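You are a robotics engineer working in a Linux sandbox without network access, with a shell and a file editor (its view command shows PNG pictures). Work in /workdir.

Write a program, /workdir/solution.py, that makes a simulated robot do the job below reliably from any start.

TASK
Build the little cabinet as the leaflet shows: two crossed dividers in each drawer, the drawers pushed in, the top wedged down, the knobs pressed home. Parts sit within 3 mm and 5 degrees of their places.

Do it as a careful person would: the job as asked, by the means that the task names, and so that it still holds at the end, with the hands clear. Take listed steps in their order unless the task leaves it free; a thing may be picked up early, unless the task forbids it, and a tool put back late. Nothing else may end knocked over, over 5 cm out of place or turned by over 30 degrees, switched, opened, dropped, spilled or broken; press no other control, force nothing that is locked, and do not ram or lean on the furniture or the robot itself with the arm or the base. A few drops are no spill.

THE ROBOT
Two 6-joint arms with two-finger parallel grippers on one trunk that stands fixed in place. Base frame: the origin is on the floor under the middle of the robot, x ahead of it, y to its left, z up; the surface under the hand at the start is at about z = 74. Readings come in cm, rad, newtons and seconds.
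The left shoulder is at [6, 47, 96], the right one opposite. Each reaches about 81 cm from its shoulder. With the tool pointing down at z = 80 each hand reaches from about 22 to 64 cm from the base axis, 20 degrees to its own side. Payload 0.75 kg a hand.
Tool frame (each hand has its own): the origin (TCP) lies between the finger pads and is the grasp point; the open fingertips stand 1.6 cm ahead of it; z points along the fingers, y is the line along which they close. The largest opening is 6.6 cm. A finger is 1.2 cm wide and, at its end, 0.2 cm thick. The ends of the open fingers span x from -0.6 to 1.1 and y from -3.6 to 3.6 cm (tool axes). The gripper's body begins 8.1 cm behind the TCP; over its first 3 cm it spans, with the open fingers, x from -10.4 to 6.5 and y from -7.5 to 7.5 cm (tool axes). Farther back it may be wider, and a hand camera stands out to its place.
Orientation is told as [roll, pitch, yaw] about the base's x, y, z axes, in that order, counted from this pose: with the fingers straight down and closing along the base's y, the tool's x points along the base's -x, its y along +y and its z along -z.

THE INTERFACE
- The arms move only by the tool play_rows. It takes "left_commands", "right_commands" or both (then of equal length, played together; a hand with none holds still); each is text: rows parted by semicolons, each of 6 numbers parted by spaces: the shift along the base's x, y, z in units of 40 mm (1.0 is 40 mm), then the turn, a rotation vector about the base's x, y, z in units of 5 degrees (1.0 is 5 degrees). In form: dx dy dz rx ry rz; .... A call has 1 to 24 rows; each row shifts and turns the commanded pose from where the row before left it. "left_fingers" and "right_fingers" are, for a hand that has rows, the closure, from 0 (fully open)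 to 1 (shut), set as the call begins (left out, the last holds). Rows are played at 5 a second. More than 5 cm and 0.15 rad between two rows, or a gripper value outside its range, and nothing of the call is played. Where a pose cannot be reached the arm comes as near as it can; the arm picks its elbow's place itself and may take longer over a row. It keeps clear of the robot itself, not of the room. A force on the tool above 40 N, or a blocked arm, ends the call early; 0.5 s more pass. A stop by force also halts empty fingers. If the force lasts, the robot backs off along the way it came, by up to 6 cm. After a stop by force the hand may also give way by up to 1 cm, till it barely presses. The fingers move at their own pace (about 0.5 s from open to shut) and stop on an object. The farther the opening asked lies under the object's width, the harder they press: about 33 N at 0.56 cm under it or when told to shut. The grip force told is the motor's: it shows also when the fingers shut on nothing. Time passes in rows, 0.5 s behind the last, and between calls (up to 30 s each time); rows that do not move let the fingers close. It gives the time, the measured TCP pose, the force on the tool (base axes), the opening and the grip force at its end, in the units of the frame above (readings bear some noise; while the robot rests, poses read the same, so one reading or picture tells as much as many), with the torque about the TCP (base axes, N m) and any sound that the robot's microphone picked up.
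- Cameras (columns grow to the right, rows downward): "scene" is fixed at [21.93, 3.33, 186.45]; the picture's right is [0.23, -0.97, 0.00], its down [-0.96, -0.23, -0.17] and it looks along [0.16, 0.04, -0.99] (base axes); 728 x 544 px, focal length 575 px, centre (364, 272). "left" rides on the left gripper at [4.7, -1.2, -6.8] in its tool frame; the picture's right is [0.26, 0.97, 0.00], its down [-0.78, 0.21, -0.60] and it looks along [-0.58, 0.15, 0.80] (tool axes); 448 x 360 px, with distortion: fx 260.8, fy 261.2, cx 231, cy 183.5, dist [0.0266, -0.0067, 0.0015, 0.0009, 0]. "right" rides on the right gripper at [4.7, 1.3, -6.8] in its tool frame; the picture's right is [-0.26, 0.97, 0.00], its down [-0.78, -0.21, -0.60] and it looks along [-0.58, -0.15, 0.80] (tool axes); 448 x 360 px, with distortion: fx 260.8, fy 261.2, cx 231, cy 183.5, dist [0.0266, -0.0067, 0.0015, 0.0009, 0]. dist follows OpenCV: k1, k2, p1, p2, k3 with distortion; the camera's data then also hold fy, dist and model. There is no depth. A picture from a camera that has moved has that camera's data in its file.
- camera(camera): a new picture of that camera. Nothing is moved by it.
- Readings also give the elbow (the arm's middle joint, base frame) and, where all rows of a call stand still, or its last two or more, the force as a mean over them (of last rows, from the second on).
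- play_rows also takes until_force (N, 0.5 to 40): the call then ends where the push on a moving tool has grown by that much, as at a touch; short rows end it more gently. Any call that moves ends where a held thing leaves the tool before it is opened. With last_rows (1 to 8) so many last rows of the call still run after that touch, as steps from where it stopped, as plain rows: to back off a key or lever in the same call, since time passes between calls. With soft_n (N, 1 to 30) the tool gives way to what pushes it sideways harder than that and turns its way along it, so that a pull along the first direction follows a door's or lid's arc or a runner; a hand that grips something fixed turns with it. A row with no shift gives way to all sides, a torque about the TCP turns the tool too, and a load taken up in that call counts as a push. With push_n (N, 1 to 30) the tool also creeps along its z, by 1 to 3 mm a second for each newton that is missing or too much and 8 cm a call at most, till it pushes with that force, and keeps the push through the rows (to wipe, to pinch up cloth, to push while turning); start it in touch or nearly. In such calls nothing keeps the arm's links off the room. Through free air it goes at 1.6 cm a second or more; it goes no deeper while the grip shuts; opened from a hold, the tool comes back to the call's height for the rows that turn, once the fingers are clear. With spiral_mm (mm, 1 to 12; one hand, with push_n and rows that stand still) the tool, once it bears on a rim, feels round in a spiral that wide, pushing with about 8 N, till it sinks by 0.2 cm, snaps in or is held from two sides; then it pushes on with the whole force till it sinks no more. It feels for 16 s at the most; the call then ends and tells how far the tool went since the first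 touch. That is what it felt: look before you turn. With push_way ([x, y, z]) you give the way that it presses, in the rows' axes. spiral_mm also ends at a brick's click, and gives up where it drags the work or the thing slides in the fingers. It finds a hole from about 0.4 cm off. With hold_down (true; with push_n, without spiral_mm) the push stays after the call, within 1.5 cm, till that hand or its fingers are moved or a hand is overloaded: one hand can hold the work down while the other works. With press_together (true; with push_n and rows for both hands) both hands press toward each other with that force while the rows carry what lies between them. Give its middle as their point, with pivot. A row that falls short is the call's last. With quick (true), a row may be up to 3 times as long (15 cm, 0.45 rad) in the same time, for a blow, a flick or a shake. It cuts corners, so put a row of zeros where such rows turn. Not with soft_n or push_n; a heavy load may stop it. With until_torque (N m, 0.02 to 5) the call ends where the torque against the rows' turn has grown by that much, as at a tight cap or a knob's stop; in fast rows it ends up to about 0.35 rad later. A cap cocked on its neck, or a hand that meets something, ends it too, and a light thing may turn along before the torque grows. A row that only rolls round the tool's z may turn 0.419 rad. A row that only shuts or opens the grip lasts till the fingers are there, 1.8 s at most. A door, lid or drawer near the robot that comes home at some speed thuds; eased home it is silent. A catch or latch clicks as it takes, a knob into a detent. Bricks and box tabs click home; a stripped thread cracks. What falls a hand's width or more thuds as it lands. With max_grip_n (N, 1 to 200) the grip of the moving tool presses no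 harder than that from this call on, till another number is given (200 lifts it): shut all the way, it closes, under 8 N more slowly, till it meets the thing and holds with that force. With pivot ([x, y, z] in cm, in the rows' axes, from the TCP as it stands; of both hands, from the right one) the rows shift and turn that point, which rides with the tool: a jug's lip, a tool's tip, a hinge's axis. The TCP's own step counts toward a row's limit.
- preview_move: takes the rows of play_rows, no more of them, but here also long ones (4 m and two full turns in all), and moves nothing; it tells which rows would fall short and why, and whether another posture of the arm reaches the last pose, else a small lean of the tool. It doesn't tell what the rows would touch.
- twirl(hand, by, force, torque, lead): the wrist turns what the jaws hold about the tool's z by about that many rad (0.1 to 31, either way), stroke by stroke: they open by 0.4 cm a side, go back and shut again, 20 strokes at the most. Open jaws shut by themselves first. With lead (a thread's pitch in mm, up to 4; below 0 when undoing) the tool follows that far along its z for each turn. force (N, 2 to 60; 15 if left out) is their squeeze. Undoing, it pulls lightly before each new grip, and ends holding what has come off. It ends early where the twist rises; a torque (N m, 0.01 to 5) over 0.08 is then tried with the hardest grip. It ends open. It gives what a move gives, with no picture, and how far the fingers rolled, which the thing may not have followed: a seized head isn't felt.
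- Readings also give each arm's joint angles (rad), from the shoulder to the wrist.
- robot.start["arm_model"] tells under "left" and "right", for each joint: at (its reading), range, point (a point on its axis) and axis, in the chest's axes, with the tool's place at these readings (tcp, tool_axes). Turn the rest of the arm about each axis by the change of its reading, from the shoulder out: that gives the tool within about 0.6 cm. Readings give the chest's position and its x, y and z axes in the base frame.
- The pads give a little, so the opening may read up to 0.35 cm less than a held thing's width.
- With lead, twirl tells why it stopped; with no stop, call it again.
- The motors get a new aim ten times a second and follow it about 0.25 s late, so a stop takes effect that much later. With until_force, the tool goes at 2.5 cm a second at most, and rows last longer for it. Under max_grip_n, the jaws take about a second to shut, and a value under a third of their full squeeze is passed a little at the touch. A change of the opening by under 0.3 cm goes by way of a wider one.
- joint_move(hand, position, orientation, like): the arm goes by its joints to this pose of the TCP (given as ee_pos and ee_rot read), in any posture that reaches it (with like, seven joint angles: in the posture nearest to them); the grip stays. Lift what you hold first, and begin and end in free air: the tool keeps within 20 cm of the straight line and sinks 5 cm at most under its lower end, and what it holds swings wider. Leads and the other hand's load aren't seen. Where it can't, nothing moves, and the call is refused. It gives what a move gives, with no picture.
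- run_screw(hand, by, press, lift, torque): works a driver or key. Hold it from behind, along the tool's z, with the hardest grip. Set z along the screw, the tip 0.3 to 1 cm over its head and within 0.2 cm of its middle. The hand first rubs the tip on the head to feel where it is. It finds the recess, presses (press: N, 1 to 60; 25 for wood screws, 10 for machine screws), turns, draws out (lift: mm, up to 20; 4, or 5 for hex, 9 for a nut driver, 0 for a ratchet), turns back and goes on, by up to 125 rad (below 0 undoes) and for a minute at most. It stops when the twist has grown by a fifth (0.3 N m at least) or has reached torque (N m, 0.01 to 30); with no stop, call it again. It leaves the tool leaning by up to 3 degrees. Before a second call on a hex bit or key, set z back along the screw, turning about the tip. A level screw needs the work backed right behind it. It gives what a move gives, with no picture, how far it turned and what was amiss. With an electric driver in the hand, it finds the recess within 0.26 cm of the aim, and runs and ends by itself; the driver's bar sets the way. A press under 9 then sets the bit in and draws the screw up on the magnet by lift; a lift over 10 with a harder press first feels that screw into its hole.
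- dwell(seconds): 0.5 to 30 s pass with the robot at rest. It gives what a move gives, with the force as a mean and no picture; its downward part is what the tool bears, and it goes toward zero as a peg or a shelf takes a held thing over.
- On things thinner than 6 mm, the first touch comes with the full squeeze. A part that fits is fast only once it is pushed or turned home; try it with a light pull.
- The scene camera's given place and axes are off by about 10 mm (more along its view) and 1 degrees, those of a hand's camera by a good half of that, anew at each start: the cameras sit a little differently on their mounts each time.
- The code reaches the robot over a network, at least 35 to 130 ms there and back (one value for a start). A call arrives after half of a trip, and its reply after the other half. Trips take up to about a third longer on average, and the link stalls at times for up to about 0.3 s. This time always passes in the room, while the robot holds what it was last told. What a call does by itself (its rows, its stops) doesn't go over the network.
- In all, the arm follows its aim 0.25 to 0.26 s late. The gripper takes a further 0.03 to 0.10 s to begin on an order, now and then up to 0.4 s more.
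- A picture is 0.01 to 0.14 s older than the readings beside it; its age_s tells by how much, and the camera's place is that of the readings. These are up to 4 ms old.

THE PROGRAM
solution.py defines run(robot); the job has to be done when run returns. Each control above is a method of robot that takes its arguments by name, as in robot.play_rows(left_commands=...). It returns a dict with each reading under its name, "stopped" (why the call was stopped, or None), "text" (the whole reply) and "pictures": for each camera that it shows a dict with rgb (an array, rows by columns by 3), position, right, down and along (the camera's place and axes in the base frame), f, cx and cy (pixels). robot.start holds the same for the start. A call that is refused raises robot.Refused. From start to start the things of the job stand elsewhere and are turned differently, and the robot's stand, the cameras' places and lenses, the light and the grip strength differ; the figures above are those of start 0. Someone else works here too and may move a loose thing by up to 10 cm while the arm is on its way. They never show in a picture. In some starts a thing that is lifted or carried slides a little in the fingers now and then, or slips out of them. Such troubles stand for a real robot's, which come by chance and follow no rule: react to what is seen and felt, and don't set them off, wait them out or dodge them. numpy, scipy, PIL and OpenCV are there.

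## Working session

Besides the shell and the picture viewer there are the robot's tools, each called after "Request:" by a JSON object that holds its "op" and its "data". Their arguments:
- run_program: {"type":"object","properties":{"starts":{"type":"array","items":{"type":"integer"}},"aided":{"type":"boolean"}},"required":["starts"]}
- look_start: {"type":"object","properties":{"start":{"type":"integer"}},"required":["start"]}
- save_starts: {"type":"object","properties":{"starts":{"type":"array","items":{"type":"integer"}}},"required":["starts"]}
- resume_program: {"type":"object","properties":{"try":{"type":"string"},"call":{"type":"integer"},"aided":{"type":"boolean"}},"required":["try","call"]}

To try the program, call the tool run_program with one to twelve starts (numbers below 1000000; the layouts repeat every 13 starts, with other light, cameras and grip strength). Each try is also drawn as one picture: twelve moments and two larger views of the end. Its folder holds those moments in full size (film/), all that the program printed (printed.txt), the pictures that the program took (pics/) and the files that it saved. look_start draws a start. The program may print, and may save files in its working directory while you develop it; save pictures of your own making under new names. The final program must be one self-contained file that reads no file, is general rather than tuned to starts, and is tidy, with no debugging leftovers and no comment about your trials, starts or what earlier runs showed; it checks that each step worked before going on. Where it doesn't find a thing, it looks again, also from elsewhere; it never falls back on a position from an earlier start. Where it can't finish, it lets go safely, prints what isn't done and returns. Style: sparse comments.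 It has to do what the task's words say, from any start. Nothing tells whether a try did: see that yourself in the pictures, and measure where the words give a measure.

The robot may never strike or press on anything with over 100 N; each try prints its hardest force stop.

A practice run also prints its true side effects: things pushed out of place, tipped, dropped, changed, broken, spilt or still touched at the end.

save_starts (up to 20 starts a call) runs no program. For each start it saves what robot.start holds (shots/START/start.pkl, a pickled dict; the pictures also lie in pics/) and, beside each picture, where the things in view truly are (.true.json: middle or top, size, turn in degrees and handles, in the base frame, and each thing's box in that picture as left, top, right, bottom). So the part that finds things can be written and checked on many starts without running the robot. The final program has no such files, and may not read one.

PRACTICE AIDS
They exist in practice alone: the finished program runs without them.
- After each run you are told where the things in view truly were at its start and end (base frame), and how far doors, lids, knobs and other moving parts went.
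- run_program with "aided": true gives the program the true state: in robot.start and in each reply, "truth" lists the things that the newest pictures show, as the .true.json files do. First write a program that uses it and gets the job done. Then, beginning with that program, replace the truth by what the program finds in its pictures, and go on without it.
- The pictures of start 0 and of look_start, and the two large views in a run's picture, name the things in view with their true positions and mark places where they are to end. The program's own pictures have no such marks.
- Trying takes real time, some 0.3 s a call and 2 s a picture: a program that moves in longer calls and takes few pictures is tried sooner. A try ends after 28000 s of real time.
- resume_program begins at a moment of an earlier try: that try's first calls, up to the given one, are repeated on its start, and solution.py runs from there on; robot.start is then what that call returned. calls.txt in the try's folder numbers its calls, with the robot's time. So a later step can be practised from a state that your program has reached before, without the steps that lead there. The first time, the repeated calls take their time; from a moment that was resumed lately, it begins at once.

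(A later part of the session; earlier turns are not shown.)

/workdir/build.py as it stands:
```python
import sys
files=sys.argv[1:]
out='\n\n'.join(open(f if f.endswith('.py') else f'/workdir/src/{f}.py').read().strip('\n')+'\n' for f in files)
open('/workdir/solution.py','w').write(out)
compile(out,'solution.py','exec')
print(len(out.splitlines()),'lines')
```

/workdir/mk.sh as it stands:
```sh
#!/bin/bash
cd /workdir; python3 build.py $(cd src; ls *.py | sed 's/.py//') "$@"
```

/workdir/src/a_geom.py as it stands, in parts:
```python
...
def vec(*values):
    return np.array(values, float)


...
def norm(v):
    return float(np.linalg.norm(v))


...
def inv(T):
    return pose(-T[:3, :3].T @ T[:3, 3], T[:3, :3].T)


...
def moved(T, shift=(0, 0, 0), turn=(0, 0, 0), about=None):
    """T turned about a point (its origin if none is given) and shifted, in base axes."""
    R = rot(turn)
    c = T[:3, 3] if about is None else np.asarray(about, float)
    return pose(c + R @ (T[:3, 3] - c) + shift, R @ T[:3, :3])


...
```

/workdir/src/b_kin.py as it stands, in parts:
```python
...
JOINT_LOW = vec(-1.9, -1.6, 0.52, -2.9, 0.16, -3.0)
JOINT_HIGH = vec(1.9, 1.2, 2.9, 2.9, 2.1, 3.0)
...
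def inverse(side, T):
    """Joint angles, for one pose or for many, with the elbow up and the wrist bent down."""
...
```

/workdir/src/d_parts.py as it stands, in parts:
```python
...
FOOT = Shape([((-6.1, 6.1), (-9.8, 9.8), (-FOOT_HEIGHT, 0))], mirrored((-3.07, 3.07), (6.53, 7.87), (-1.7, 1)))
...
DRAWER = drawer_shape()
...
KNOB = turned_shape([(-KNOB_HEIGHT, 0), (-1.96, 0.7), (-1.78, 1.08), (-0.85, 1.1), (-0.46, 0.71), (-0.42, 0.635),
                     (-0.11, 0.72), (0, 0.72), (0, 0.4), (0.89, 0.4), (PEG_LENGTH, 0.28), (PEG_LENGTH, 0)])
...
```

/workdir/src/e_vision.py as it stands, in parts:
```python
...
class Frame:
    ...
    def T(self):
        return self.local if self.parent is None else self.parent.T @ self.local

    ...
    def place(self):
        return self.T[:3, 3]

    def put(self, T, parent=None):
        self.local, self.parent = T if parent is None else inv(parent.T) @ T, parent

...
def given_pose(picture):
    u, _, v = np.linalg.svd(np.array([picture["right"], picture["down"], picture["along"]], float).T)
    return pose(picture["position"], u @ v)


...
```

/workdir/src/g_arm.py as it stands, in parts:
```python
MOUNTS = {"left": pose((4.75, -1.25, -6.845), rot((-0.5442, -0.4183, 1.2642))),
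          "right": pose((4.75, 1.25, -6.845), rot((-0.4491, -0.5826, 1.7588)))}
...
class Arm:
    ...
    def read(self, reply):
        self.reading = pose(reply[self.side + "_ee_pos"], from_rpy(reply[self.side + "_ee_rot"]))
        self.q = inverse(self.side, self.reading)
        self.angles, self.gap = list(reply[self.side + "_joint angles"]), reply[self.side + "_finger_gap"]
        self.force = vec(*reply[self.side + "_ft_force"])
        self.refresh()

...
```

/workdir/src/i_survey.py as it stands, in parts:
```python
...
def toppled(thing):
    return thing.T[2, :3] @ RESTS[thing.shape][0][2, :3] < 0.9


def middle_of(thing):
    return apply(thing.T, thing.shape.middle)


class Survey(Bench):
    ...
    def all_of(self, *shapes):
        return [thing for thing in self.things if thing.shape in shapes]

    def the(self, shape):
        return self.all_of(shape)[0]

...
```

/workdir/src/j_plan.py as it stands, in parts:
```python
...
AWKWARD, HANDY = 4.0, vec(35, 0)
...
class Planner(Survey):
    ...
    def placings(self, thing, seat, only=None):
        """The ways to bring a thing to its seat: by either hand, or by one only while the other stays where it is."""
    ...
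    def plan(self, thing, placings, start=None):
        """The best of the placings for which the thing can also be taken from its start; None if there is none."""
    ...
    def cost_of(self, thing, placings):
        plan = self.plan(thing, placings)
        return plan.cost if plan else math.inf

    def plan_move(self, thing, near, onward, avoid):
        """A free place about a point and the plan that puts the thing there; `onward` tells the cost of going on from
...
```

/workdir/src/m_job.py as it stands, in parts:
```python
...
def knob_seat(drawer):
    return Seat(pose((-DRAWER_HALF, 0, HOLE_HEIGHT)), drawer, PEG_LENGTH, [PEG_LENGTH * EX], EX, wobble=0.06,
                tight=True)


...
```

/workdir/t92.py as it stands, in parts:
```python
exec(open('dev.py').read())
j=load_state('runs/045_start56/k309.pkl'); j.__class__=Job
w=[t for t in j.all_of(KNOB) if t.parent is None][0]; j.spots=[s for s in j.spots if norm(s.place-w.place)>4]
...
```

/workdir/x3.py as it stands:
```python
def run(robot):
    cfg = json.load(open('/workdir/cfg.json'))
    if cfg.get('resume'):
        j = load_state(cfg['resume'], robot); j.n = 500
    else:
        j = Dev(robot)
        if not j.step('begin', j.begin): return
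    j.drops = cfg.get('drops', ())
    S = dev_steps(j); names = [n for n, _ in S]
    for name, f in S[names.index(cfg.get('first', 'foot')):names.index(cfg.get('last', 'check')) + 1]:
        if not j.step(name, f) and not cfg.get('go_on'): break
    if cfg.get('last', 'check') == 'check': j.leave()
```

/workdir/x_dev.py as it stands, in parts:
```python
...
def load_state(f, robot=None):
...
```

```bash
cd /workdir && cat > t93.py <<'E'
exec(open('dev.py').read())
import time
j=load_state('runs/045_start56/k309.pkl'); j.__class__=Job
w=[t for t in j.all_of(KNOB) if t.parent is None][0]; j.spots=[s for s in j.spots if norm(s.place-w.place)>4]
seat=knob_seat(sorted(j.all_of(DRAWER), key=lambda d:d.place[2])[2])
pl=j.placings(w,seat)
print('foot',j.the(FOOT).place,'direct',j.plan(w,pl))
T0=w.T.copy()
for xy in ((45,-35),(35,-10),(30,15),(55,-20),(50,30)):
    w.put(moved(T0,vec(*xy,0)-vec(*middle_of(w)[:2],0)*0-vec(*T0[:2,3],0)))
    t=time.time()
    m=j.plan_move(w,HANDY,lambda: j.cost_of(w,pl),())
    print(xy,'onward',m and (m[0].place.round(1),m[0].T[2,:3].round(2),round(m[1].cost,1),m[1].arm.side,m[1].grip.T[:3,2].round(2)),round(time.time()-t,1))
    if not m:
        m=j.plan_move(w,HANDY,lambda: 5*toppled(w),())
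        print(xy,'any',m and (m[0].place.round(1),m[0].T[2,:3].round(2),round(m[1].cost,1),m[1].arm.side,m[1].grip.T[:3,2].round(2)),round(time.time()-t,1))
E
./mk.sh x_dev.py x3.py >/dev/null; (time OMP_NUM_THREADS=1 timeout 100 python3 t93.py 2>&1 | tail -16) ; ./mk.sh >/dev/null
```

```text
foot [43.67  8.33 76.19] direct None
(45, -35) onward (array([ 34.4, -19. ,  75.1]), array([0., 0., 1.]), 2.3, 'right', array([-0.79,  0.  , -0.62])) 13.4
(35, -10) onward (array([ 35. , -46.8,  75.1]), array([0., 0., 1.]), 2.6, 'right', array([-0.79,  0.  , -0.62])) 14.6
(30, 15) onward (array([ 33.5, -10.8,  75.1]), array([0., 0., 1.]), 2.8, 'left', array([-0.79,  0.  , -0.62])) 11.4
(55, -20) onward None 0.2
(55, -20) any None 0.4
(50, 30) onward (array([26.2,  3.1, 75.1]), array([0., 0., 1.]), 3.9, 'left', array([-0.79,  0.  , -0.62])) 9.2
real	0m49.651s
user	0m49.446s
sys	0m0.180s
```

```bash
cd /workdir && cat src/h_bench.py | sed -n 1,305p; cat src/n_run.py
```

```text
PARKED = {"left": pose((27, 56, 107), TOOL_DOWN), "right": pose((28, -52, 107), TOOL_DOWN)}
FAR = 3.0


class Trouble(Exception):
    """A step did not work; the job looks again and tries anew."""


def least_gap(cloud, radii, things, floor=True):
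    """For each set of points, its least distance from the things and the table, up to FAR."""
    gaps = np.minimum((cloud[..., 2] - radii).min(1) - TABLE, FAR) if floor else np.full(len(cloud), FAR)
    low, high = (cloud - radii[:, None]).min(1) - FAR, (cloud + radii[:, None]).max(1) + FAR
    for thing in things:
        T, shape = thing.T, thing.shape
        middle, half = apply(T, shape.middle), np.abs(T[:3, :3]) @ (shape.high - shape.middle)
        sets = np.nonzero(np.all((low < middle + half) & (high > middle - half), 1))[0]
        if len(sets):
            local = apply(inv(T), cloud[sets])
            beyond = np.abs(local - shape.middle) - (shape.high - shape.middle)
            apart = np.maximum(np.maximum(beyond[..., 0], beyond[..., 1]), beyond[..., 2])
            near = apart - radii < gaps[sets, None]
            if near.any():
                apart[near] = np.maximum(apart[near], shape.distance(local[near]))
            gaps[sets] = np.minimum(gaps[sets], (apart - radii).min(1))
    return gaps


def shortest_path(ends, batches, cost, passable):
    """Nodes that lead from one end to the other, with more batches of them taken as needed; None if none do."""
    nodes, known = list(ends), {}
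    for batch in batches:
        nodes += batch
        costs = np.array([[cost(a, b) for b in nodes] for a in nodes])
        for _ in range(100):
            for (i, j), free in known.items():
                if not free:
                    costs[i, j] = costs[j, i] = 0
            before = dijkstra(costs, indices=1, return_predecessors=True)[1]
            if before[0] < 0:
                break
            path = [0]
            while path[-1] != 1:
                path.append(before[path[-1]])
            for i, j in zip(path, path[1:]):
                if (i, j) not in known:
                    known[i, j] = passable(nodes[i], nodes[j])
                if not known[i, j]:
                    break
            else:
                return [nodes[i] for i in path]
    return None


def rows_between(a, b):
    """About how many rows a straight run of the joints takes."""
    d = b - a
    return max(math.hypot(55 * d[0], 45 * d[1] + 25 * d[2], 22 * d[2], 12 * d[3], 15 * d[4]) / 4.5,
               math.hypot(abs(d[0]) * 0.5 + abs(d[5]) + 0.7 * abs(d[3]), d[1] + d[2] + d[4]) / 0.15)


def eased(count):
    share = np.arange(1, count + 1) / count
    return 0.2 * share + 0.8 * share ** 2 * (3 - 2 * share)


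def lying(T, shift, turn, rise=0.0, tilt=0.0):
    """Covariance, in a thing's own axes, of shifts and turns on the table."""
    return spread_about(pose(R=T[:3, :3].T), (shift, shift, rise), (tilt, tilt, turn))


class Bench:
    """The robot, what it believes about the table, and the means to look and to move."""

    def __init__(self, robot):
        self.robot = robot
        self.left, self.right = self.arms = [Arm("left"), Arm("right")]
        self.belief = Belief(self.arms)
        self.things, self.spots, self.fixtures, self.table = [], [], [Frame(np.eye(4), None, STAND)], None
        self.scene_camera = Frame(given_pose(robot.start["pictures"]["scene"]))
        self.rng, self.snaps, self.fast, self.lost = np.random.default_rng(0), 0, set(), {}
        self.take(robot.start)

    def take(self, reply):
        for arm in self.arms:
            arm.read(reply)
            arm.adrift |= f"{arm.side} hand out of reach" in reply["text"]
        self.snaps += "snap" in reply["text"]
        return reply

    def other(self, arm):
        return self.right if arm is self.left else self.left

    def add(self, thing, covariance):
        self.things.append(thing)
        self.belief.reset(thing, covariance)

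    # Looking

    def view(self, arm=None):
        name = "scene" if arm is None else arm.side
        picture = self.robot.camera(camera=name)["pictures"][name]
        if arm is None:
            return View(picture, self.scene_camera, self.left.body + self.right.body)
        arm.read_picture(picture)
        self.belief.loosen(arm, ARM_DRIFT)
        return View(picture, arm.camera, arm.fingers + self.other(arm).body)

    def fit(self, views, skip=(), near=False):
        """The best match of all things in view, not yet believed."""
        shown = [thing for thing in self.things if not any(thing.rides_on(frame) for frame in skip)]
        counts = sum(np.bincount(Outline(view, shown, self.things, step=8).owner, minlength=len(shown))
                     for view in views)
        shown = [thing for thing, count in zip(shown, counts) if count > 3]
        free = self.belief.movers([view.frame for view in views] + shown)
        fit = Fit(views, shown, self.things, free, self.belief.prior(free)[1])
        doubt = 0 if near else fit.doubt()
        if not shown:
            return fit
        if doubt > 6:
            return fit.search(6, 8000)
        return fit.search(2, 1500) if doubt > 1.8 else fit.refine((4, 3, 2))

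    def learn(self, views, near=False):
        """Updates the belief from the views; tells how well each thing in them matched."""
        for thing in self.things:
            if thing.parent is None:
                self.belief.loosen(thing, lying(thing.T, 0.006, 0.0006))
        fit = self.fit(views, near=near)
        matches = fit.matches()
        poor = [thing for thing, share in matches.items() if share < (0.4 if thing.parent else 0.52)]
        if poor:
            fit.restore()
            fit = self.fit(views, poor, near)
        if fit.overall() > 0.5:
            self.belief.absorb(fit)
            return matches
        fit.restore()
        return dict.fromkeys(matches, 0.0)

    def look(self, *arms):
        self.views = [self.view(arm) for arm in arms]
        return self.learn(self.views)

    # Keeping clear

    def cargo(self, arm):
        back = inv(arm.tool.T)
        return [(thing.shape, back @ thing.T) for thing in self.things if thing.rides_on(arm.tool)]

    def obstacles(self, skip=()):
        return [thing for thing in self.things + self.spots + self.fixtures
                if not any(thing.rides_on(frame) for frame in skip)]

    def clearance(self, arm, qs, gap=None, cargo=(), skip=(), alone=False):
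        """The least distance of the arm from everything else, at each posture."""
        cloud, radii = arm.cloud(qs, arm.gap if gap is None else gap, cargo)
        over_ledge = np.hypot(*np.maximum(cloud[:, -1, ::2] - LEDGE, 0).T) - WRIST_RADIUS
        gaps = np.minimum(least_gap(cloud, radii, self.obstacles([arm.tool, *skip])), over_ledge)
        return gaps if alone else np.minimum(gaps, least_gap(cloud, radii + 1.5, self.other(arm).body, False))

    def route(self, arm, goal, gap, margin=1.8, effort=7):
        """Postures that lead to the goal by straight runs of the joints; None if there is no way."""
        cargo, ends = self.cargo(arm), np.array([arm.q, goal])
        at_ends = np.minimum(self.clearance(arm, ends, gap, cargo) - 0.15, margin / 3)
        if at_ends[1] < -0.4:
            return None
        places = np.array([arm.pose_at(q)[:3, 3] for q in ends])
        upright = arm.held is not None and arm.held.shape is DRAWER

        def free(qs):
            poses = np.array([arm.pose_at(q) for q in qs])
            away = np.linalg.norm(poses[:, None, :3, 3] - places, axis=2)
            clear = self.clearance(arm, qs, gap, cargo) > np.minimum((at_ends + margin * away / 8).min(1), margin)
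            return clear & ((poses @ arm.held.local)[:, 2, 2] > 0.85) if upright else clear

        def passable(a, b):
            qs = np.linspace(a, b, 3 + int(rows_between(a, b) * 2.5))
            return all(free(qs[k::3]).all() for k in (1, 2, 0))

        def kept(qs):
            qs = [q for q in qs if q is not None and np.all(q > JOINT_LOW) and np.all(q < JOINT_HIGH)]
            return list(itertools.compress(qs, free(qs))) if qs else []

        def batches():
            yield []
            poses = [arm.pose_at(q) for q in ends]
            yield kept([arm.solve(moved(T, way)) for T in poses for way in (
                4 * EZ, 10 * EZ, 18 * EZ, vec(-3, 0, 4), vec(-4, 0, 16), -6 * T[:3, 2], -13 * T[:3, 2])]
                + [q - vec(0, lift, 0, 0, -lift * (q[4] < 1.6), 0) for q in ends for lift in (0.15, 0.35)])
            yield kept(arm.trail[-16:])
            for count in (10, 20, 30, 40):
                mixed = ends[0] + (ends[1] - ends[0]) * self.rng.uniform(size=(2 * count, 6))
                yield kept([arm.solve(moved(T, way)) for T in poses
                            for way in self.rng.normal(5 * EZ, 4, (count // 2, 3))]
                           + list(self.rng.normal(mixed - vec(0, 0.35, 0, 0, 0, 0),
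                                                  vec(0.35, 0.3, 0.3, 0.2, 0.3, 0.2))))
        return shortest_path(ends, itertools.islice(batches(), effort), lambda a, b: rows_between(a, b) + 2, passable)

    # Moving

    def order(self, control, **arguments):
        """Makes a move; after one that fails, the commanded poses are only known to be about where the arms are."""
        try:
            fault = self.take(control(**arguments))["stopped"]
        except self.robot.Refused as refusal:
            fault = str(refusal)
        if fault:
            for arm in self.arms:
                arm.aim, arm.bias, arm.adrift = forward(arm.side, arm.q)[0], np.zeros(6), True
            raise Trouble(f"a move failed: {fault}")

    def place_joints(self, arm, T):
        """Sets the commanded pose anew, wherever it was."""
        self.order(self.robot.joint_move, hand=arm.side, position=T[:3, 3].tolist(), orientation=to_rpy(T[:3, :3]),
                   like=arm.angles)
        arm.aim, arm.bias, arm.adrift = T, np.zeros(6), False

    def anchor(self, arm, q):
        """In free air, makes the commanded pose known again."""
        if arm.adrift:
            self.place_joints(arm, forward(arm.side, np.clip(arm.command(q, 0), *JOINT_ENDS))[0])

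    def rows(self, arm, aims):
        rows = []
        for q in aims:
            T = forward(arm.side, np.clip(q, *JOINT_ENDS))[0]
            shift, turn = between(arm.aim, T)
            count = 1 + int(max(norm(shift) / 4.9, norm(turn) / 0.148))
            rows += [" ".join(f"{v / count:.6f}" for v in (*(shift / 4), *(turn / DEG / 5)))] * count
            arm.aim = T
        return rows

    def play(self, aims, gap=None):
        """Sends each of the arms through its commanded postures."""
        rows = {arm.side: self.rows(arm, qs) for arm, qs in aims.items()}
        count = max(map(len, rows.values()))
        fingers = {} if gap is None else {side + "_fingers": float(np.clip(1 - gap / OPEN, 0, 1)) for side in rows}
        for first in range(0, count, 24):
            commands = {side + "_commands": ";".join((own + ["0 0 0 0 0 0"] * (count - len(own)))[first:first + 24])
                        for side, own in rows.items()}
            self.order(self.robot.play_rows, **commands, **fingers)

    def follow(self, arm, qs, gap=None, force=(0, 0, 0)):
        """Runs through the postures, one a row, making up for sag and friction."""
        at, aims = arm.q, []
        for q in qs:
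            sense = np.clip((q - at) / 0.002, -1, 1)
            at = np.where(np.abs(sense) == 1, q, at)
            aims.append(arm.command(q, sense, force))
        self.play({arm: aims}, gap)
        if arm.adrift and rows_between(arm.q, qs[-1]) > 0.6:
            arm.aim = forward(arm.side, arm.command(arm.q, 0, force))[0]
            raise Trouble(f"the {arm.side} arm falls short")

    def travel(self, arm, goal, gap=None, make_room=True):
        """Goes to a posture by a free way; the other arm makes room if it must."""
        if goal is None:
            raise Trouble(f"the {arm.side} arm cannot reach")
        path = self.route(arm, goal, gap, effort=2)
        if path is None and make_room:
            self.park(self.other(arm))
        path = path or self.route(arm, goal, gap, effort=5) or self.route(arm, goal, gap, 1.0)
        if path is None:
            raise Trouble(f"the {arm.side} arm finds no free way")
        self.run_along(arm, path, gap)

    def run_along(self, arm, path, gap=None):
        arm.trail += path[:-1]
        self.follow(arm, [a + (b - a) * share for a, b in zip(path, path[1:])
                          for share in eased(2 + int(1.3 * rows_between(a, b)))], gap)
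        self.anchor(arm, path[-1])

    def park(self, arm, station=None):
        """Takes the arm out of the way, if it finds a way there."""
        goal = arm.joints(PARKED[arm.side] if station is None else station)
        path = rows_between(arm.q, goal) > 1 and (self.route(arm, goal, None) or self.route(arm, goal, None, 1.0))
        if path:
            self.run_along(arm, path)

    def line(self, arm, start, end, step):
        shift, turn = between(start, end)
        count = 1 + int(max(norm(shift), 15 * norm(turn)) / step)
        qs = [arm.joints(blend(start, end, (k + 1) / count)) for k in range(count)]
        low, high = JOINT_LOW - 0.15, np.minimum(JOINT_HIGH + 0.08, JOINT_ENDS[1] + 0.04)
        if np.any(np.array(qs) < low) or np.any(np.array(qs) > high):
            raise Trouble(f"the {arm.side} arm cannot reach")
        return qs

    def slide(self, arm, T, step=1.2, gap=None, force=(0, 0, 0)):
        """Moves the tool straight to a pose; the fingers go first."""
        self.follow(arm, [arm.q] * (0 if gap is None else 2) + self.line(arm, arm.tool.T, T, step), gap, force)

    def settle(self, arm, T, tolerance=0.1, point=FINGER_TIP, tries=3):
        """Corrects the tool in free air till a point on it is where it should be."""
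        goal = arm.joints(T)
        for _ in range(tries):
            if norm(apply(T, point) - apply(arm.tool.T, point)) < tolerance:
                break
            moving = np.abs(goal - arm.q) > 0.002
            self.follow(arm, [goal])
            arm.bias += 0.3 * np.clip(goal - arm.q, -0.01, 0.01) * moving

    def rest(self, arm, gap=None, rows=2):
        """Stays where the arm is, without pressing, while the fingers move."""
        self.follow(arm, [arm.q] * rows, gap)
def prepared(robot):
    """A job that knows where the parts are."""
    for tries_left in (2, 1, 0):
        job = Job(robot)
        try:
            job.begin()
            return job
        except Trouble:
            job.leave()
            if not tries_left:
                raise


def run(robot):
    try:
        job = prepared(robot)
    except Trouble as trouble:
        print(f"Nothing is built, because {trouble}.")
        return
    steps = job.steps()
    try:
        while steps:
            job.attempt(*steps[0])
            del steps[0]
        print("The cabinet is built.")
    except Trouble as trouble:
        print(f"Not done, because {trouble}:", ", ".join(name for name, *_ in steps))
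    job.leave()
```

```bash
cd /workdir && cat src/b_kin.py; for s in 200 201 202 203 204 205 206 207 208 209; do echo $s $(stat -c %y runs/050_start$s/pics/$(ls runs/050_start$s/pics | head -1) | cut -c12-19) $(stat -c %y runs/050_start$s/calls.txt | cut -c12-19) $(ls runs/050_start$s/pics | grep -c png); done; cat > t94.py <<'E'
exec(open('dev.py').read())
import json,glob,sys
for run,lo,hi in (('runs/050_start207',175,262),('runs/050_start200',0,0)):
  for f in sorted(glob.glob(run+'/pics/*_left.json'))[-30:] if hi else []:
    d=json.load(open(f))
    T=given_pose(d)@inv(MOUNTS['left'])
    print(f[-13:],T[:3,3].round(1),T[:3,2].round(2),inverse('left',T).round(2))
print(JOINT_LOW,JOINT_HIGH)
E
./mk.sh x_dev.py x3.py >/dev/null; OMP_NUM_THREADS=1 python3 t94.py;  ./mk.sh >/dev/null
```

```text
UPPER_ARM, UPPER_BEND, FOREARM, HAND_LENGTH = math.hypot(5.955, 30.0), math.atan2(5.955, 30.0), 30.0, 19.98
SHOULDER = {"left": vec(6, 47, 96), "right": vec(6, -47, 96)}
JOINT_LOW = vec(-1.9, -1.6, 0.52, -2.9, 0.16, -3.0)
JOINT_HIGH = vec(1.9, 1.2, 2.9, 2.9, 2.1, 3.0)
JOINT_ENDS = vec(-3.0, -1.8, 0.3, -3.04, -1.8, -3.04), vec(3.0, 1.215, 3.05, 3.04, 2.19, 3.04)


def forward(side, q):
    """Tool pose, and the point and axis of each joint."""
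    R0 = rot(EZ * q[0])
    R1 = R0 @ rot(EY * (q[1] + UPPER_BEND))
    R2 = R0 @ rot(EY * (q[1] + q[2]))
    R3 = R2 @ rot(EZ * q[3])
    R4 = R3 @ rot(EY * q[4])
    shoulder = SHOULDER[side]
    elbow = shoulder + R1[:, 2] * UPPER_ARM
    wrist = elbow + R2[:, 2] * FOREARM
    T = pose(wrist + R4[:, 2] * HAND_LENGTH, R4 @ rot(EZ * q[5]))
    return (T, np.array([shoulder, shoulder, elbow, wrist, wrist, wrist]),
            np.array([EZ, R0[:, 1], R0[:, 1], R2[:, 2], R3[:, 1], R4[:, 2]]))


def inverse(side, T):
    """Joint angles, for one pose or for many, with the elbow up and the wrist bent down."""
    x, y, z = np.moveaxis(T[..., :3, 3] - HAND_LENGTH * T[..., :3, 2] - SHOULDER[side], -1, 0)
    spare = x * x + y * y + z * z - UPPER_ARM ** 2 - FOREARM ** 2
    bend = np.arccos(np.clip(spare / (2 * UPPER_ARM * FOREARM), -1, 1))
    q0, q2 = np.arctan2(y, x), bend + UPPER_BEND
    q1 = (np.arctan2(np.hypot(x, y), z) - UPPER_BEND
          - np.arctan2(FOREARM * np.sin(bend), UPPER_ARM + FOREARM * np.cos(bend)))
    c0, s0, c, s = np.cos(q0), np.sin(q0), np.cos(q1 + q2), np.sin(q1 + q2)
    M = np.stack([c0 * c, s0 * c, -s, -s0, c0, 0 * c, c0 * s, s0 * s, c], -1).reshape(*q0.shape, 3, 3) @ T[..., :3, :3]
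    return np.stack([q0, q1, q2, np.arctan2(M[..., 1, 2], M[..., 0, 2]), np.arccos(np.clip(M[..., 2, 2], -1, 1)),
                     np.arctan2(M[..., 2, 1], -M[..., 2, 0])], -1)


def strain(qs):
    """How near a run of postures, or each of many runs, comes to the joints' limits; infinite if it passes them."""
    margins = np.minimum(qs - JOINT_LOW, JOINT_HIGH - qs)
    possible = (margins.min((-2, -1)) > 0) & (np.ptp(qs, axis=-2).max(-1) < 1.5)
    return np.where(possible, np.exp(-np.abs(margins) / 0.12).sum(-1).max(-1), math.inf)


def jacobian(side, q):
    """Rows: shift of the TCP, then turn of the tool."""
    T, points, axes = forward(side, q)
    return np.vstack([np.cross(axes, T[:3, 3] - points).T, axes.T])
200 00:00:00 00:00:00 448
201 00:00:00 00:00:00 268
202 00:00:00 00:00:00 279
203 00:00:00 00:00:00 264
204 00:00:00 00:00:00 270
205 00:00:00 00:00:00 397
206 00:00:00 00:00:00 270
207 00:00:00 00:00:00 93
208 00:00:00 00:00:00 319
209 00:00:00 00:00:00 371
101_left.json [44.1 19.8 96.2] [-0.13 -0.94 -0.32] [-0.2   0.43  1.8  -1.35  1.32 -0.89]
103_left.json [44.2 19.7 94.6] [-0.13 -0.94 -0.31] [-0.2   0.46  1.81 -1.37  1.32 -0.84]
112_left.json [44.2 19.7 93.3] [-0.12 -0.94 -0.31] [-0.2   0.49  1.82 -1.39  1.31 -0.8 ]
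119_left.json [44.2 19.9 93.2] [-0.12 -0.95 -0.3 ] [-0.2   0.49  1.83 -1.39  1.31 -0.8 ]
125_left.json [44.1 19.9 93.2] [-0.12 -0.95 -0.3 ] [-0.2   0.49  1.83 -1.39  1.31 -0.79]
131_left.json [44.1 19.8 93.2] [-0.12 -0.95 -0.3 ] [-0.2   0.49  1.83 -1.39  1.31 -0.79]
138_left.json [44.1 19.9 92.9] [-0.12 -0.95 -0.3 ] [-0.2   0.5   1.83 -1.39  1.32 -0.78]
141_left.json [44.1 19.8 92.1] [-0.12 -0.95 -0.3 ] [-0.2   0.52  1.83 -1.4   1.31 -0.76]
148_left.json [44.7 23.6 93.4] [-0.12 -0.95 -0.3 ] [-0.11  0.49  1.83 -1.33  1.38 -0.77]
165_left.json [26.4 21.5 88.2] [ 0.02 -0.71 -0.71] [-0.52 -0.04  2.53 -1.36  0.67  1.15]
171_left.json [26.3 21.6 88.2] [ 0.02 -0.71 -0.71] [-0.52 -0.04  2.53 -1.36  0.67  1.15]
174_left.json [26.3 21.6 88.2] [ 0.02 -0.71 -0.71] [-0.52 -0.04  2.53 -1.36  0.67  1.15]
199_left.json [ 27.8   2.5 103.2] [-0.02 -0.38 -0.92] [-1.03  0.25  1.39 -0.23  1.19 -2.52]
207_left.json [27.8  0.5 98.3] [-0.02 -0.39 -0.92] [-1.05  0.33  1.44 -0.24  1.05 -2.52]
212_left.json [ 46.6  11.9 104.5] [-0.08 -0.36 -0.93] [-0.58  0.56  0.85 -0.35  1.59 -1.98]
214_left.json [ 46.7  11.8 102.8] [-0.08 -0.36 -0.93] [-0.59  0.56  0.91 -0.35  1.54 -1.96]
221_left.json [ 46.9  11.8 101.6] [-0.07 -0.36 -0.93] [-0.59  0.55  0.97 -0.35  1.48 -1.95]
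224_left.json [ 46.8  11.8 100.6] [-0.07 -0.36 -0.93] [-0.59  0.55  1.   -0.35  1.45 -1.93]
232_left.json [47.  11.8 93. ] [-0.07 -0.36 -0.93] [-0.58  0.58  1.2  -0.37  1.23 -1.85]
235_left.json [47.1 11.9 92.2] [-0.06 -0.37 -0.93] [-0.58  0.58  1.23 -0.37  1.19 -1.84]
238_left.json [47.  12.1 92.2] [-0.05 -0.36 -0.93] [-0.58  0.57  1.25 -0.37  1.18 -1.82]
241_left.json [47.3 12.3 91.8] [-0.05 -0.32 -0.95] [-0.59  0.59  1.21 -0.32  1.22 -1.86]
244_left.json [47.6 12.8 91.5] [-0.02 -0.27 -0.96] [-0.6   0.6   1.2  -0.25  1.22 -1.93]
247_left.json [48.  13.3 91.2] [-0.02 -0.18 -0.98] [-0.62  0.64  1.12 -0.16  1.3  -1.98]
251_left.json [ 47.9  13.4 102.9] [-0.02 -0.18 -0.98] [-0.62  0.63  0.74 -0.16  1.68 -2.03]
256_left.json [ 47.9  13.3 102.9] [-0.02 -0.18 -0.98] [-0.62  0.63  0.74 -0.16  1.68 -2.04]
259_left.json [ 47.9  13.3 102.9] [-0.02 -0.18 -0.98] [-0.62  0.63  0.74 -0.16  1.68 -2.04]
262_left.json [ 47.9  13.3 102.9] [-0.02 -0.18 -0.98] [-0.62  0.64  0.74 -0.16  1.68 -2.04]
265_left.json [51.7 11.6 89.7] [-0.03 -0.1  -0.99] [-0.62  0.9   0.69 -0.1   1.52 -1.94]
273_left.json [51.7 11.7 91.4] [-0.03 -0.1  -0.99] [-0.62  0.89  0.65 -0.1   1.57 -1.94]
[-1.9  -1.6   0.52 -2.9   0.16 -3.  ] [1.9 1.2 2.9 2.9 2.1 3. ]
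```

```bash
cd /workdir && cat > t94.py <<'E'
exec(open('dev.py').read())
import json,glob,sys,re
for run,lo,hi in (('runs/050_start200',120,620),('runs/050_start205',60,420)):
  print(run)
  for side in ('left','right'):
   out=[]
   for f in sorted(glob.glob(run+'/pics/*_%s.json'%side),key=lambda f:int(re.findall(r'(\d+)_',f)[-1])):
    n=int(re.findall(r'(\d+)_',f)[-1])
    if lo<=n<=hi:
      d=json.load(open(f))
      T=given_pose(d)@inv(MOUNTS[side])
      out.append('%d:%.1f,%.1f,%.1f/%.2f'%(n,*T[:3,3],T[1,2]))
   print(side,' '.join(out))
E
./mk.sh x_dev.py x3.py >/dev/null; OMP_NUM_THREADS=1 python3 t94.py;  ./mk.sh >/dev/null
```

```text
runs/050_start200
left 121:41.8,15.4,93.1/-0.85 129:41.8,15.5,91.3/-0.84 133:41.8,15.5,90.5/-0.84 139:41.8,18.8,92.3/-0.85 156:30.6,-10.4,83.6/-0.08 161:30.6,-10.4,83.6/-0.08 168:30.7,-10.5,83.6/-0.08 172:30.7,-10.5,83.6/-0.08 199:32.6,6.6,103.7/-0.38 206:32.8,4.9,99.0/-0.39 210:46.7,7.4,104.1/-0.37 212:46.7,7.3,102.9/-0.37 221:46.7,7.2,101.5/-0.37 224:46.8,7.2,100.6/-0.37 229:46.8,7.1,95.8/-0.38 232:46.8,7.3,94.3/-0.37 235:46.9,7.3,93.4/-0.38 239:46.7,7.3,93.2/-0.38 242:46.8,7.6,93.0/-0.37 245:46.7,7.6,93.0/-0.37 248:46.7,7.5,92.9/-0.38 251:46.6,7.6,102.9/-0.39 257:46.8,7.4,104.5/-0.37 259:46.8,7.3,103.1/-0.37 267:46.8,7.2,101.8/-0.37 270:46.8,7.2,100.6/-0.37 276:46.9,7.2,95.4/-0.37 279:46.9,7.4,94.0/-0.37 282:47.0,7.3,93.1/-0.38 285:46.9,7.6,93.1/-0.37 288:47.0,7.7,93.0/-0.39 291:47.0,7.6,92.8/-0.39 294:47.1,7.4,92.5/-0.38 302:47.0,7.5,104.6/-0.37 304:47.1,7.4,102.6/-0.37 310:47.1,7.5,101.3/-0.37 313:47.1,7.5,100.3/-0.37 318:47.3,7.7,95.7/-0.38 322:47.3,7.6,94.8/-0.38 325:47.1,7.7,94.9/-0.38 328:47.2,7.8,94.7/-0.37 331:47.3,7.7,94.4/-0.38 334:47.3,7.7,94.3/-0.38 337:47.2,7.9,103.1/-0.38 342:47.2,7.7,104.7/-0.37 344:47.2,7.5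,103.0/-0.37 350:47.2,7.5,101.6/-0.37 353:47.2,7.5,100.6/-0.37 357:47.2,7.5,97.0/-0.37 360:47.4,7.7,95.7/-0.37 363:47.5,7.8,94.8/-0.38 366:47.4,8.2,94.8/-0.37 370:47.6,8.0,93.7/-0.36 373:47.8,7.7,93.0/-0.37 376:47.7,7.6,93.1/-0.37 379:47.7,7.3,92.7/-0.37 382:47.6,7.2,92.6/-0.38 385:47.3,7.5,92.5/-0.38 392:47.4,7.2,104.7/-0.38 394:47.6,7.2,102.9/-0.38 400:47.6,7.4,101.3/-0.38 403:47.6,7.4,100.1/-0.38 407:47.7,7.5,96.5/-0.38 410:47.8,7.5,95.3/-0.38 413:47.9,7.5,94.1/-0.38 416:48.0,7.5,93.6/-0.39 419:47.7,7.8,93.1/-0.36 423:47.8,7.5,92.5/-0.38 426:47.8,7.7,92.9/-0.39 429:47.8,8.0,92.8/-0.37 432:47.9,7.7,92.3/-0.33 435:47.7,7.7,92.4/-0.35 438:47.6,7.8,103.3/-0.35 443:47.7,7.6,104.8/-0.35 445:47.8,7.5,103.1/-0.34 451:47.8,7.5,101.7/-0.35 454:47.9,7.4,100.8/-0.35 459:48.0,7.7,95.5/-0.35 462:48.2,7.7,94.6/-0.35 465:48.3,7.9,94.5/-0.32 468:48.4,8.2,94.5/-0.33 471:48.8,8.2,93.6/-0.30 474:48.9,8.2,93.8/-0.33 478:49.1,8.0,93.2/-0.31 481:49.1,7.9,92.2/-0.31 484:49.2,8.1,92.2/-0.30 487:49.2,8.2,92.1/-0.30 490:49.3,8.2,92.0/-0.29 493:49.4,8.1,91.6/-0.29 500:49.1,8.2,104.8/-0.30 502:49.2,8.2,102.7/-0.29 509:49.4,8.3,101.8/-0.30 512:49.4,8.3,100.9/-0.29 517:49.5,8.1,95.3/-0.29 526:49.1,9.2,93.3/-0.28 530:48.6,41.9,82.6/0.00 535:48.4,42.0,80.3/0.01 537:34.2,26.2,83.2/-0.02 539:34.2,26.2,81.7/-0.02 546:34.1,26.3,80.0/-0.02 549:34.1,26.2,79.2/-0.01 555:34.1,26.3,81.4/-0.02 558:44.0,41.6,82.6/0.00 562:43.9,41.6,80.2/0.00 564:36.3,28.4,83.2/-0.02 566:36.3,28.3,81.7/-0.03 571:36.4,28.3,80.0/-0.03 574:36.4,28.3,79.2/-0.03 580:36.4,28.2,81.5/-0.03 583:39.6,41.9,82.8/0.00 588:39.6,41.9,80.2/0.00 591:45.7,28.9,83.1/-0.03 593:45.9,28.8,81.6/-0.03 598:45.7,28.7,80.0/-0.03 601:45.6,28.6,79.1/-0.03 607:45.7,28.8,81.5/-0.03 611:53.0,41.7,82.7/0.00 615:53.0,41.6,80.4/0.00 617:47.8,26.8,83.2/-0.00 619:47.9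,26.8,81.9/-0.02
right 124:36.9,3.3,80.3/0.29 130:36.9,3.4,80.3/0.29 134:36.9,3.4,80.3/0.29 143:51.4,-17.0,95.9/0.31 148:51.3,-15.4,93.4/0.30 150:42.2,-0.9,94.8/0.28 152:42.5,-0.8,93.4/0.28 162:42.4,-0.5,92.2/0.29 169:42.2,-0.9,91.6/0.31 173:42.3,-0.8,90.8/0.31 177:42.3,-2.4,94.9/0.30 185:45.3,-20.2,89.8/-0.00 191:49.4,-20.0,89.6/0.00 196:32.7,2.1,97.9/0.87 216:42.2,7.7,92.2/0.30 222:42.3,7.7,92.2/0.30 225:42.3,7.8,92.2/0.30 230:42.1,7.9,92.0/0.30 233:41.9,7.9,91.5/0.30 236:41.7,7.9,90.7/0.28 240:41.5,8.1,90.8/0.29 243:41.3,8.2,90.8/0.29 246:41.2,8.3,90.7/0.29 249:41.2,8.2,90.6/0.29 262:42.5,7.6,92.2/0.29 268:42.6,7.7,92.2/0.29 271:42.6,7.7,92.3/0.29 277:42.2,7.9,91.8/0.29 280:41.9,8.0,91.1/0.28 283:41.7,7.9,90.6/0.28 286:41.5,8.1,90.7/0.28 289:41.3,8.3,90.7/0.29 292:41.5,8.1,90.7/0.28 295:41.7,7.9,90.6/0.28 307:42.5,8.2,92.7/0.30 311:42.6,8.2,92.9/0.31 314:42.6,8.2,93.0/0.31 319:42.2,8.3,92.8/0.31 323:41.8,8.5,92.6/0.31 326:41.6,8.7,92.6/0.31 329:41.8,8.6,92.6/0.31 332:41.8,8.4,92.4/0.30 335:41.7,8.5,92.3/0.30 347:42.7,8.1,92.3/0.30 351:42.7,8.2,92.3/0.30 354:42.7,8.2,92.3/0.30 358:42.8,8.2,92.3/0.30 361:42.7,8.1,91.7/0.29 364:42.4,8.1,91.1/0.28 367:42.2,8.4,91.1/0.29 371:42.5,8.2,91.1/0.29 374:42.2,8.3,90.9/0.29 377:42.0,8.4,90.9/0.29 380:42.0,8.3,90.9/0.29 383:42.1,8.3,90.7/0.28 386:41.5,8.6,90.4/0.29 397:43.3,7.8,92.3/0.29 401:43.4,7.9,92.4/0.29 404:43.4,7.9,92.4/0.29 408:43.2,8.0,92.2/0.29 411:42.9,8.1,91.5/0.29 414:42.7,8.1,91.1/0.28 417:42.6,7.9,90.6/0.27 420:42.5,8.3,90.8/0.28 424:42.2,8.2,90.5/0.28 427:42.2,8.3,90.6/0.28 430:42.1,8.4,90.7/0.29 433:42.4,8.2,90.6/0.28 436:42.0,8.4,90.5/0.28 448:43.4,8.1,92.1/0.29 452:43.4,8.1,92.1/0.29 455:43.5,8.1,92.1/0.29 460:43.5,8.0,91.2/0.28 463:43.3,7.8,90.3/0.27 466:43.6,7.8,90.4/0.28 469:43.3,7.8,90.2/0.27 472:43.6,7.7,90.2/0.27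 475:43.4,7.7,90.1/0.27 479:43.6,7.7,90.4/0.28 482:43.3,7.9,90.4/0.28 485:43.3,8.0,90.4/0.28 488:43.2,8.0,90.4/0.28 491:43.2,7.9,90.3/0.28 494:43.3,7.7,90.0/0.27 504:41.7,-1.6,92.1/0.92 510:41.8,-1.5,92.1/0.92 513:41.8,-1.5,92.1/0.92 518:41.8,-1.4,92.2/0.92 541:30.3,6.3,81.8/0.69 547:30.3,6.3,81.7/0.69 550:30.3,6.3,81.7/0.69 568:30.5,6.3,81.8/0.69 572:30.5,6.2,81.8/0.69 575:30.5,6.2,81.8/0.69 595:32.0,11.6,88.2/0.66 599:32.0,11.6,88.2/0.66 602:32.0,11.6,88.3/0.67
runs/050_start205
left 60:48.3,13.4,79.0/0.03 62:48.6,17.8,78.7/0.02 71:48.1,17.6,80.3/0.01 77:50.8,-3.0,93.2/-0.85 83:50.9,-7.2,93.3/-0.85 88:48.9,16.4,94.6/-0.85 90:48.8,16.4,93.0/-0.85 97:48.8,16.2,91.8/-0.85 103:48.8,16.3,92.0/-0.86 110:48.8,16.3,92.0/-0.87 117:48.8,16.4,91.9/-0.88 124:48.7,16.5,91.9/-0.90 130:48.7,16.5,91.9/-0.90 137:48.7,16.5,91.9/-0.91 143:48.8,16.5,91.8/-0.92 147:48.8,16.5,92.8/-0.92 153:48.8,16.4,94.3/-0.92 155:48.7,16.3,92.8/-0.92 162:48.8,16.2,91.6/-0.93 167:48.7,16.5,91.8/-0.93 174:48.7,16.4,91.8/-0.94 181:48.7,16.4,91.8/-0.95 186:48.6,16.4,91.7/-0.95 191:48.6,16.4,91.7/-0.96 199:48.6,16.4,91.7/-0.97 206:48.7,16.4,91.7/-0.97 212:50.7,-7.2,94.3/-0.97 214:50.7,-7.3,92.7/-0.97 222:50.6,-7.2,91.0/-0.97 226:50.6,-7.2,90.3/-0.97 231:50.8,-3.2,91.3/-0.97 240:50.9,-2.8,93.2/-0.85 244:50.9,-7.2,93.2/-0.85 247:48.9,16.4,94.6/-0.85 249:48.9,16.3,93.0/-0.85 255:48.9,16.2,91.9/-0.86 262:48.9,16.3,92.0/-0.87 268:48.7,16.4,92.0/-0.88 275:48.8,16.4,92.0/-0.89 282:48.8,16.5,92.0/-0.90 290:48.8,16.5,91.9/-0.91 297:48.6,16.4,91.9/-0.91 302:48.7,16.4,91.9/-0.92 306:48.7,16.5,92.8/-0.92 312:48.7,16.3,94.4/-0.92 314:48.7,16.3,92.8/-0.92 322:48.7,16.2,91.7/-0.92 329:48.6,16.2,91.6/-0.93 337:48.7,16.4,91.9/-0.93 344:48.7,16.3,91.8/-0.94 350:48.6,16.4,91.8/-0.95 356:48.7,16.4,91.8/-0.95 363:48.7,16.4,91.8/-0.95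 370:48.7,16.3,91.8/-0.96 375:50.4,-7.3,93.9/-0.96 377:50.6,-7.2,92.9/-0.96 387:50.6,-7.3,91.2/-0.96 390:50.6,-7.3,90.4/-0.96 396:50.7,-3.3,91.4/-0.97 405:50.8,-3.1,93.3/-0.85 411:51.0,-7.3,93.3/-0.85 413:49.0,16.2,94.5/-0.85 415:49.0,16.2,93.1/-0.85
right 94:41.3,4.5,79.7/0.38 98:41.3,4.5,79.7/0.38 104:41.4,4.6,79.7/0.38 111:41.4,4.6,79.7/0.38 118:41.4,4.6,79.7/0.38 125:41.4,4.6,79.7/0.38 131:41.4,4.6,79.6/0.38 138:41.4,4.6,79.6/0.38 144:41.4,4.6,79.6/0.38 158:41.4,4.6,79.9/0.38 163:41.4,4.6,79.8/0.38 168:41.4,4.6,79.8/0.38 175:41.4,4.6,79.7/0.38 182:41.4,4.6,79.7/0.38 187:41.4,4.6,79.7/0.38 192:41.4,4.6,79.7/0.38 200:41.4,4.6,79.6/0.38 207:41.4,4.5,79.6/0.38 217:37.7,-4.4,82.3/0.37 223:37.8,-4.4,82.3/0.37 227:37.8,-4.4,82.3/0.37 252:41.3,4.6,79.8/0.38 256:41.3,4.6,79.8/0.38 263:41.3,4.6,79.8/0.38 269:41.3,4.6,79.8/0.38 276:41.3,4.6,79.7/0.38 283:41.3,4.6,79.7/0.38 291:41.3,4.6,79.7/0.38 298:41.3,4.6,79.6/0.38 303:41.3,4.5,79.6/0.38 317:41.4,4.5,79.7/0.38 323:41.3,4.6,79.7/0.39 330:41.3,4.6,79.6/0.38 338:41.3,4.6,79.5/0.38 345:41.3,4.6,79.5/0.38 351:41.3,4.6,79.5/0.38 357:41.3,4.6,79.5/0.38 364:41.3,4.5,79.5/0.38 371:41.3,4.6,79.4/0.38 382:39.0,-12.1,82.0/0.58 388:38.9,-12.2,81.9/0.57 391:38.9,-12.2,81.9/0.57 419:41.5,4.4,79.7/0.37
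```

```bash
cd /workdir && sed -i "s/for run,lo,hi in .*/for run,lo,hi in (('runs\/050_start207',205,260),('runs\/050_start205',405,470)):/" t94.py && ./mk.sh x_dev.py x3.py >/dev/null; OMP_NUM_THREADS=1 python3 t94.py;  ./mk.sh >/dev/null; grep -n -A48 "def observe" src/*.py | cut -d- -f3- ; grep -n "observe(" src/*.py
```

```text
runs/050_start207
left 207:27.8,0.5,98.3/-0.39 212:46.6,11.9,104.5/-0.36 214:46.7,11.8,102.8/-0.36 221:46.9,11.8,101.6/-0.36 224:46.8,11.8,100.6/-0.36 232:47.0,11.8,93.0/-0.36 235:47.1,11.9,92.2/-0.37 238:47.0,12.1,92.2/-0.36 241:47.3,12.3,91.8/-0.32 244:47.6,12.8,91.5/-0.27 247:48.0,13.3,91.2/-0.18 251:47.9,13.4,102.9/-0.18 256:47.9,13.3,102.9/-0.18 259:47.9,13.3,102.9/-0.18
right 217:39.2,12.2,93.4/0.36 222:39.3,12.2,93.4/0.36 225:39.3,12.2,93.4/0.36 233:39.3,12.2,93.0/0.36 236:39.2,12.1,92.4/0.35 239:39.2,12.2,92.4/0.35 242:39.5,12.0,92.3/0.34 245:39.7,11.7,92.1/0.34 248:40.0,11.5,92.0/0.33
runs/050_start205
left 405:50.8,-3.1,93.3/-0.85 411:51.0,-7.3,93.3/-0.85 413:49.0,16.2,94.5/-0.85 415:49.0,16.2,93.1/-0.85 422:48.9,16.1,92.0/-0.86 429:48.7,16.4,92.1/-0.87 434:49.0,16.5,92.0/-0.88 441:48.8,16.4,92.0/-0.88 448:48.9,16.5,92.0/-0.89 455:48.8,16.4,91.9/-0.90 460:48.9,16.4,91.9/-0.91 465:48.7,16.3,91.9/-0.91 469:48.7,16.4,92.7/-0.91
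right 419:41.5,4.4,79.7/0.37 423:41.4,4.5,79.8/0.38 430:41.4,4.6,79.7/0.38 435:41.4,4.6,79.7/0.38 442:41.4,4.6,79.7/0.38 449:41.4,4.6,79.6/0.38 456:41.4,4.6,79.6/0.38 461:41.4,4.6,79.6/0.38 466:41.4,4.6,79.6/0.38
src/i_survey.py:249:    def observe(self, arm, subjects, point, distance=17.0, liking=lambda along: 0.0):
        """Brings a hand's camera to where it sees most of the subjects' edges near the point."""
        near = [t for t in self.obstacles([arm.tool]) + self.other(arm).body
                if norm(middle_of(t) - point) < distance + t.shape.radius + 5]
        options = [(0.5 * strain(q[None]) + 0.02 * rows_between(arm.q, q) - liking(camera[:3, 2]) + extra,
                    q, camera[:3, 3]) for scale, extra in ((1, 0), (1.4, 0.5), (2, 1.5))
                   for q, camera in self.vantages(arm, point, scale * distance)]
        rated = []
        for cost, q, eye in sorted(options, key=lambda option: option[0]):
            if len(rated) < 14 and self.clearance(arm, [q], None if arm.held else OPEN, self.cargo(arm))[0] > 1.5:
                for subject in subjects:
                    points = apply(subject.T, subject.shape.samples(apply(inv(subject.T), eye), 0.04)[0])
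                    points = points[np.linalg.norm(points - point, axis=1) < 0.55 * distance]
                    for thing in near:
                        points = points[~thing.shape.hides(apply(inv(thing.T), eye), apply(inv(thing.T), points))]
                    cost -= math.log(len(points) + 1) / len(subjects)
                rated.append((cost, q))
        for _, q in sorted(rated, key=lambda option: option[0])[:3]:
            path = self.route(arm, q, None if arm.held else OPEN)
            if path:
                self.run_along(arm, path, None if arm.held else OPEN)
                return True
        return False

    def find_arm_errors(self):
        """Looks at the parts from several sides with each hand."""
        foot, top, rack, dividers = map(self.the, (FOOT, TOP, PANEL_RACK, DIVIDER_RACK))
        drawers = sorted(self.all_of(DRAWER), key=lambda drawer: drawer.place[0])
        tours = {self.right: ((top, 20, 60), (foot, 80, 45), (rack, -20, 45), (top, 120, 70), (rack, 40, 70)),
                 self.left: ((drawers[1], -20, 60), (foot, -80, 45), (dividers, 20, 45), (drawers[0], -120, 70),
                             (drawers[2], -40, 70))}
        for arm, tour in tours.items():
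            good = 0
            for thing, heading, dip in tour:
                wanted = rot(EZ * heading * DEG) @ rot(EY * dip * DEG) @ EX
                if self.observe(arm, [thing], thing.place + EZ * (8 if thing is rack else 1), 27 if good < 2 else 22,
                                lambda along: 6 * along @ wanted):
                    good += self.look(arm).get(thing, 0) > 0.5
            self.park(arm)
            if good < 3:
                raise Trouble(f"the {arm.side} hand's camera does not find the parts")
src/i_survey.py:180:            if arm.held is None and self.observe(arm, [spot], point, 15, liking):
src/i_survey.py:203:            if self.observe(arm, subjects, target, distance + 1.6 * thing.shape.radius, liking):
src/i_survey.py:223:            if self.observe(arm, [], vec(x, y, TABLE) + (EX + EY) * self.rng.normal(0, 3, 3), 32, bent.dot):
src/i_survey.py:249:    def observe(self, arm, subjects, point, distance=17.0, liking=lambda along: 0.0):
src/i_survey.py:284:                if self.observe(arm, [thing], thing.place + EZ * (8 if thing is rack else 1), 27 if good < 2 else 22,
src/k_hands.py:69:            if not arm.held and self.observe(arm, [thing], point):
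src/k_hands.py:206:        if not self.observe(self.other(arm), [arm.held, seat.parent], point,
src/m_job.py:119:            if self.observe(arm, [], apply(site, (11, y, -FOOT_HEIGHT)), 30, lambda along: -6 * along[2]):
```

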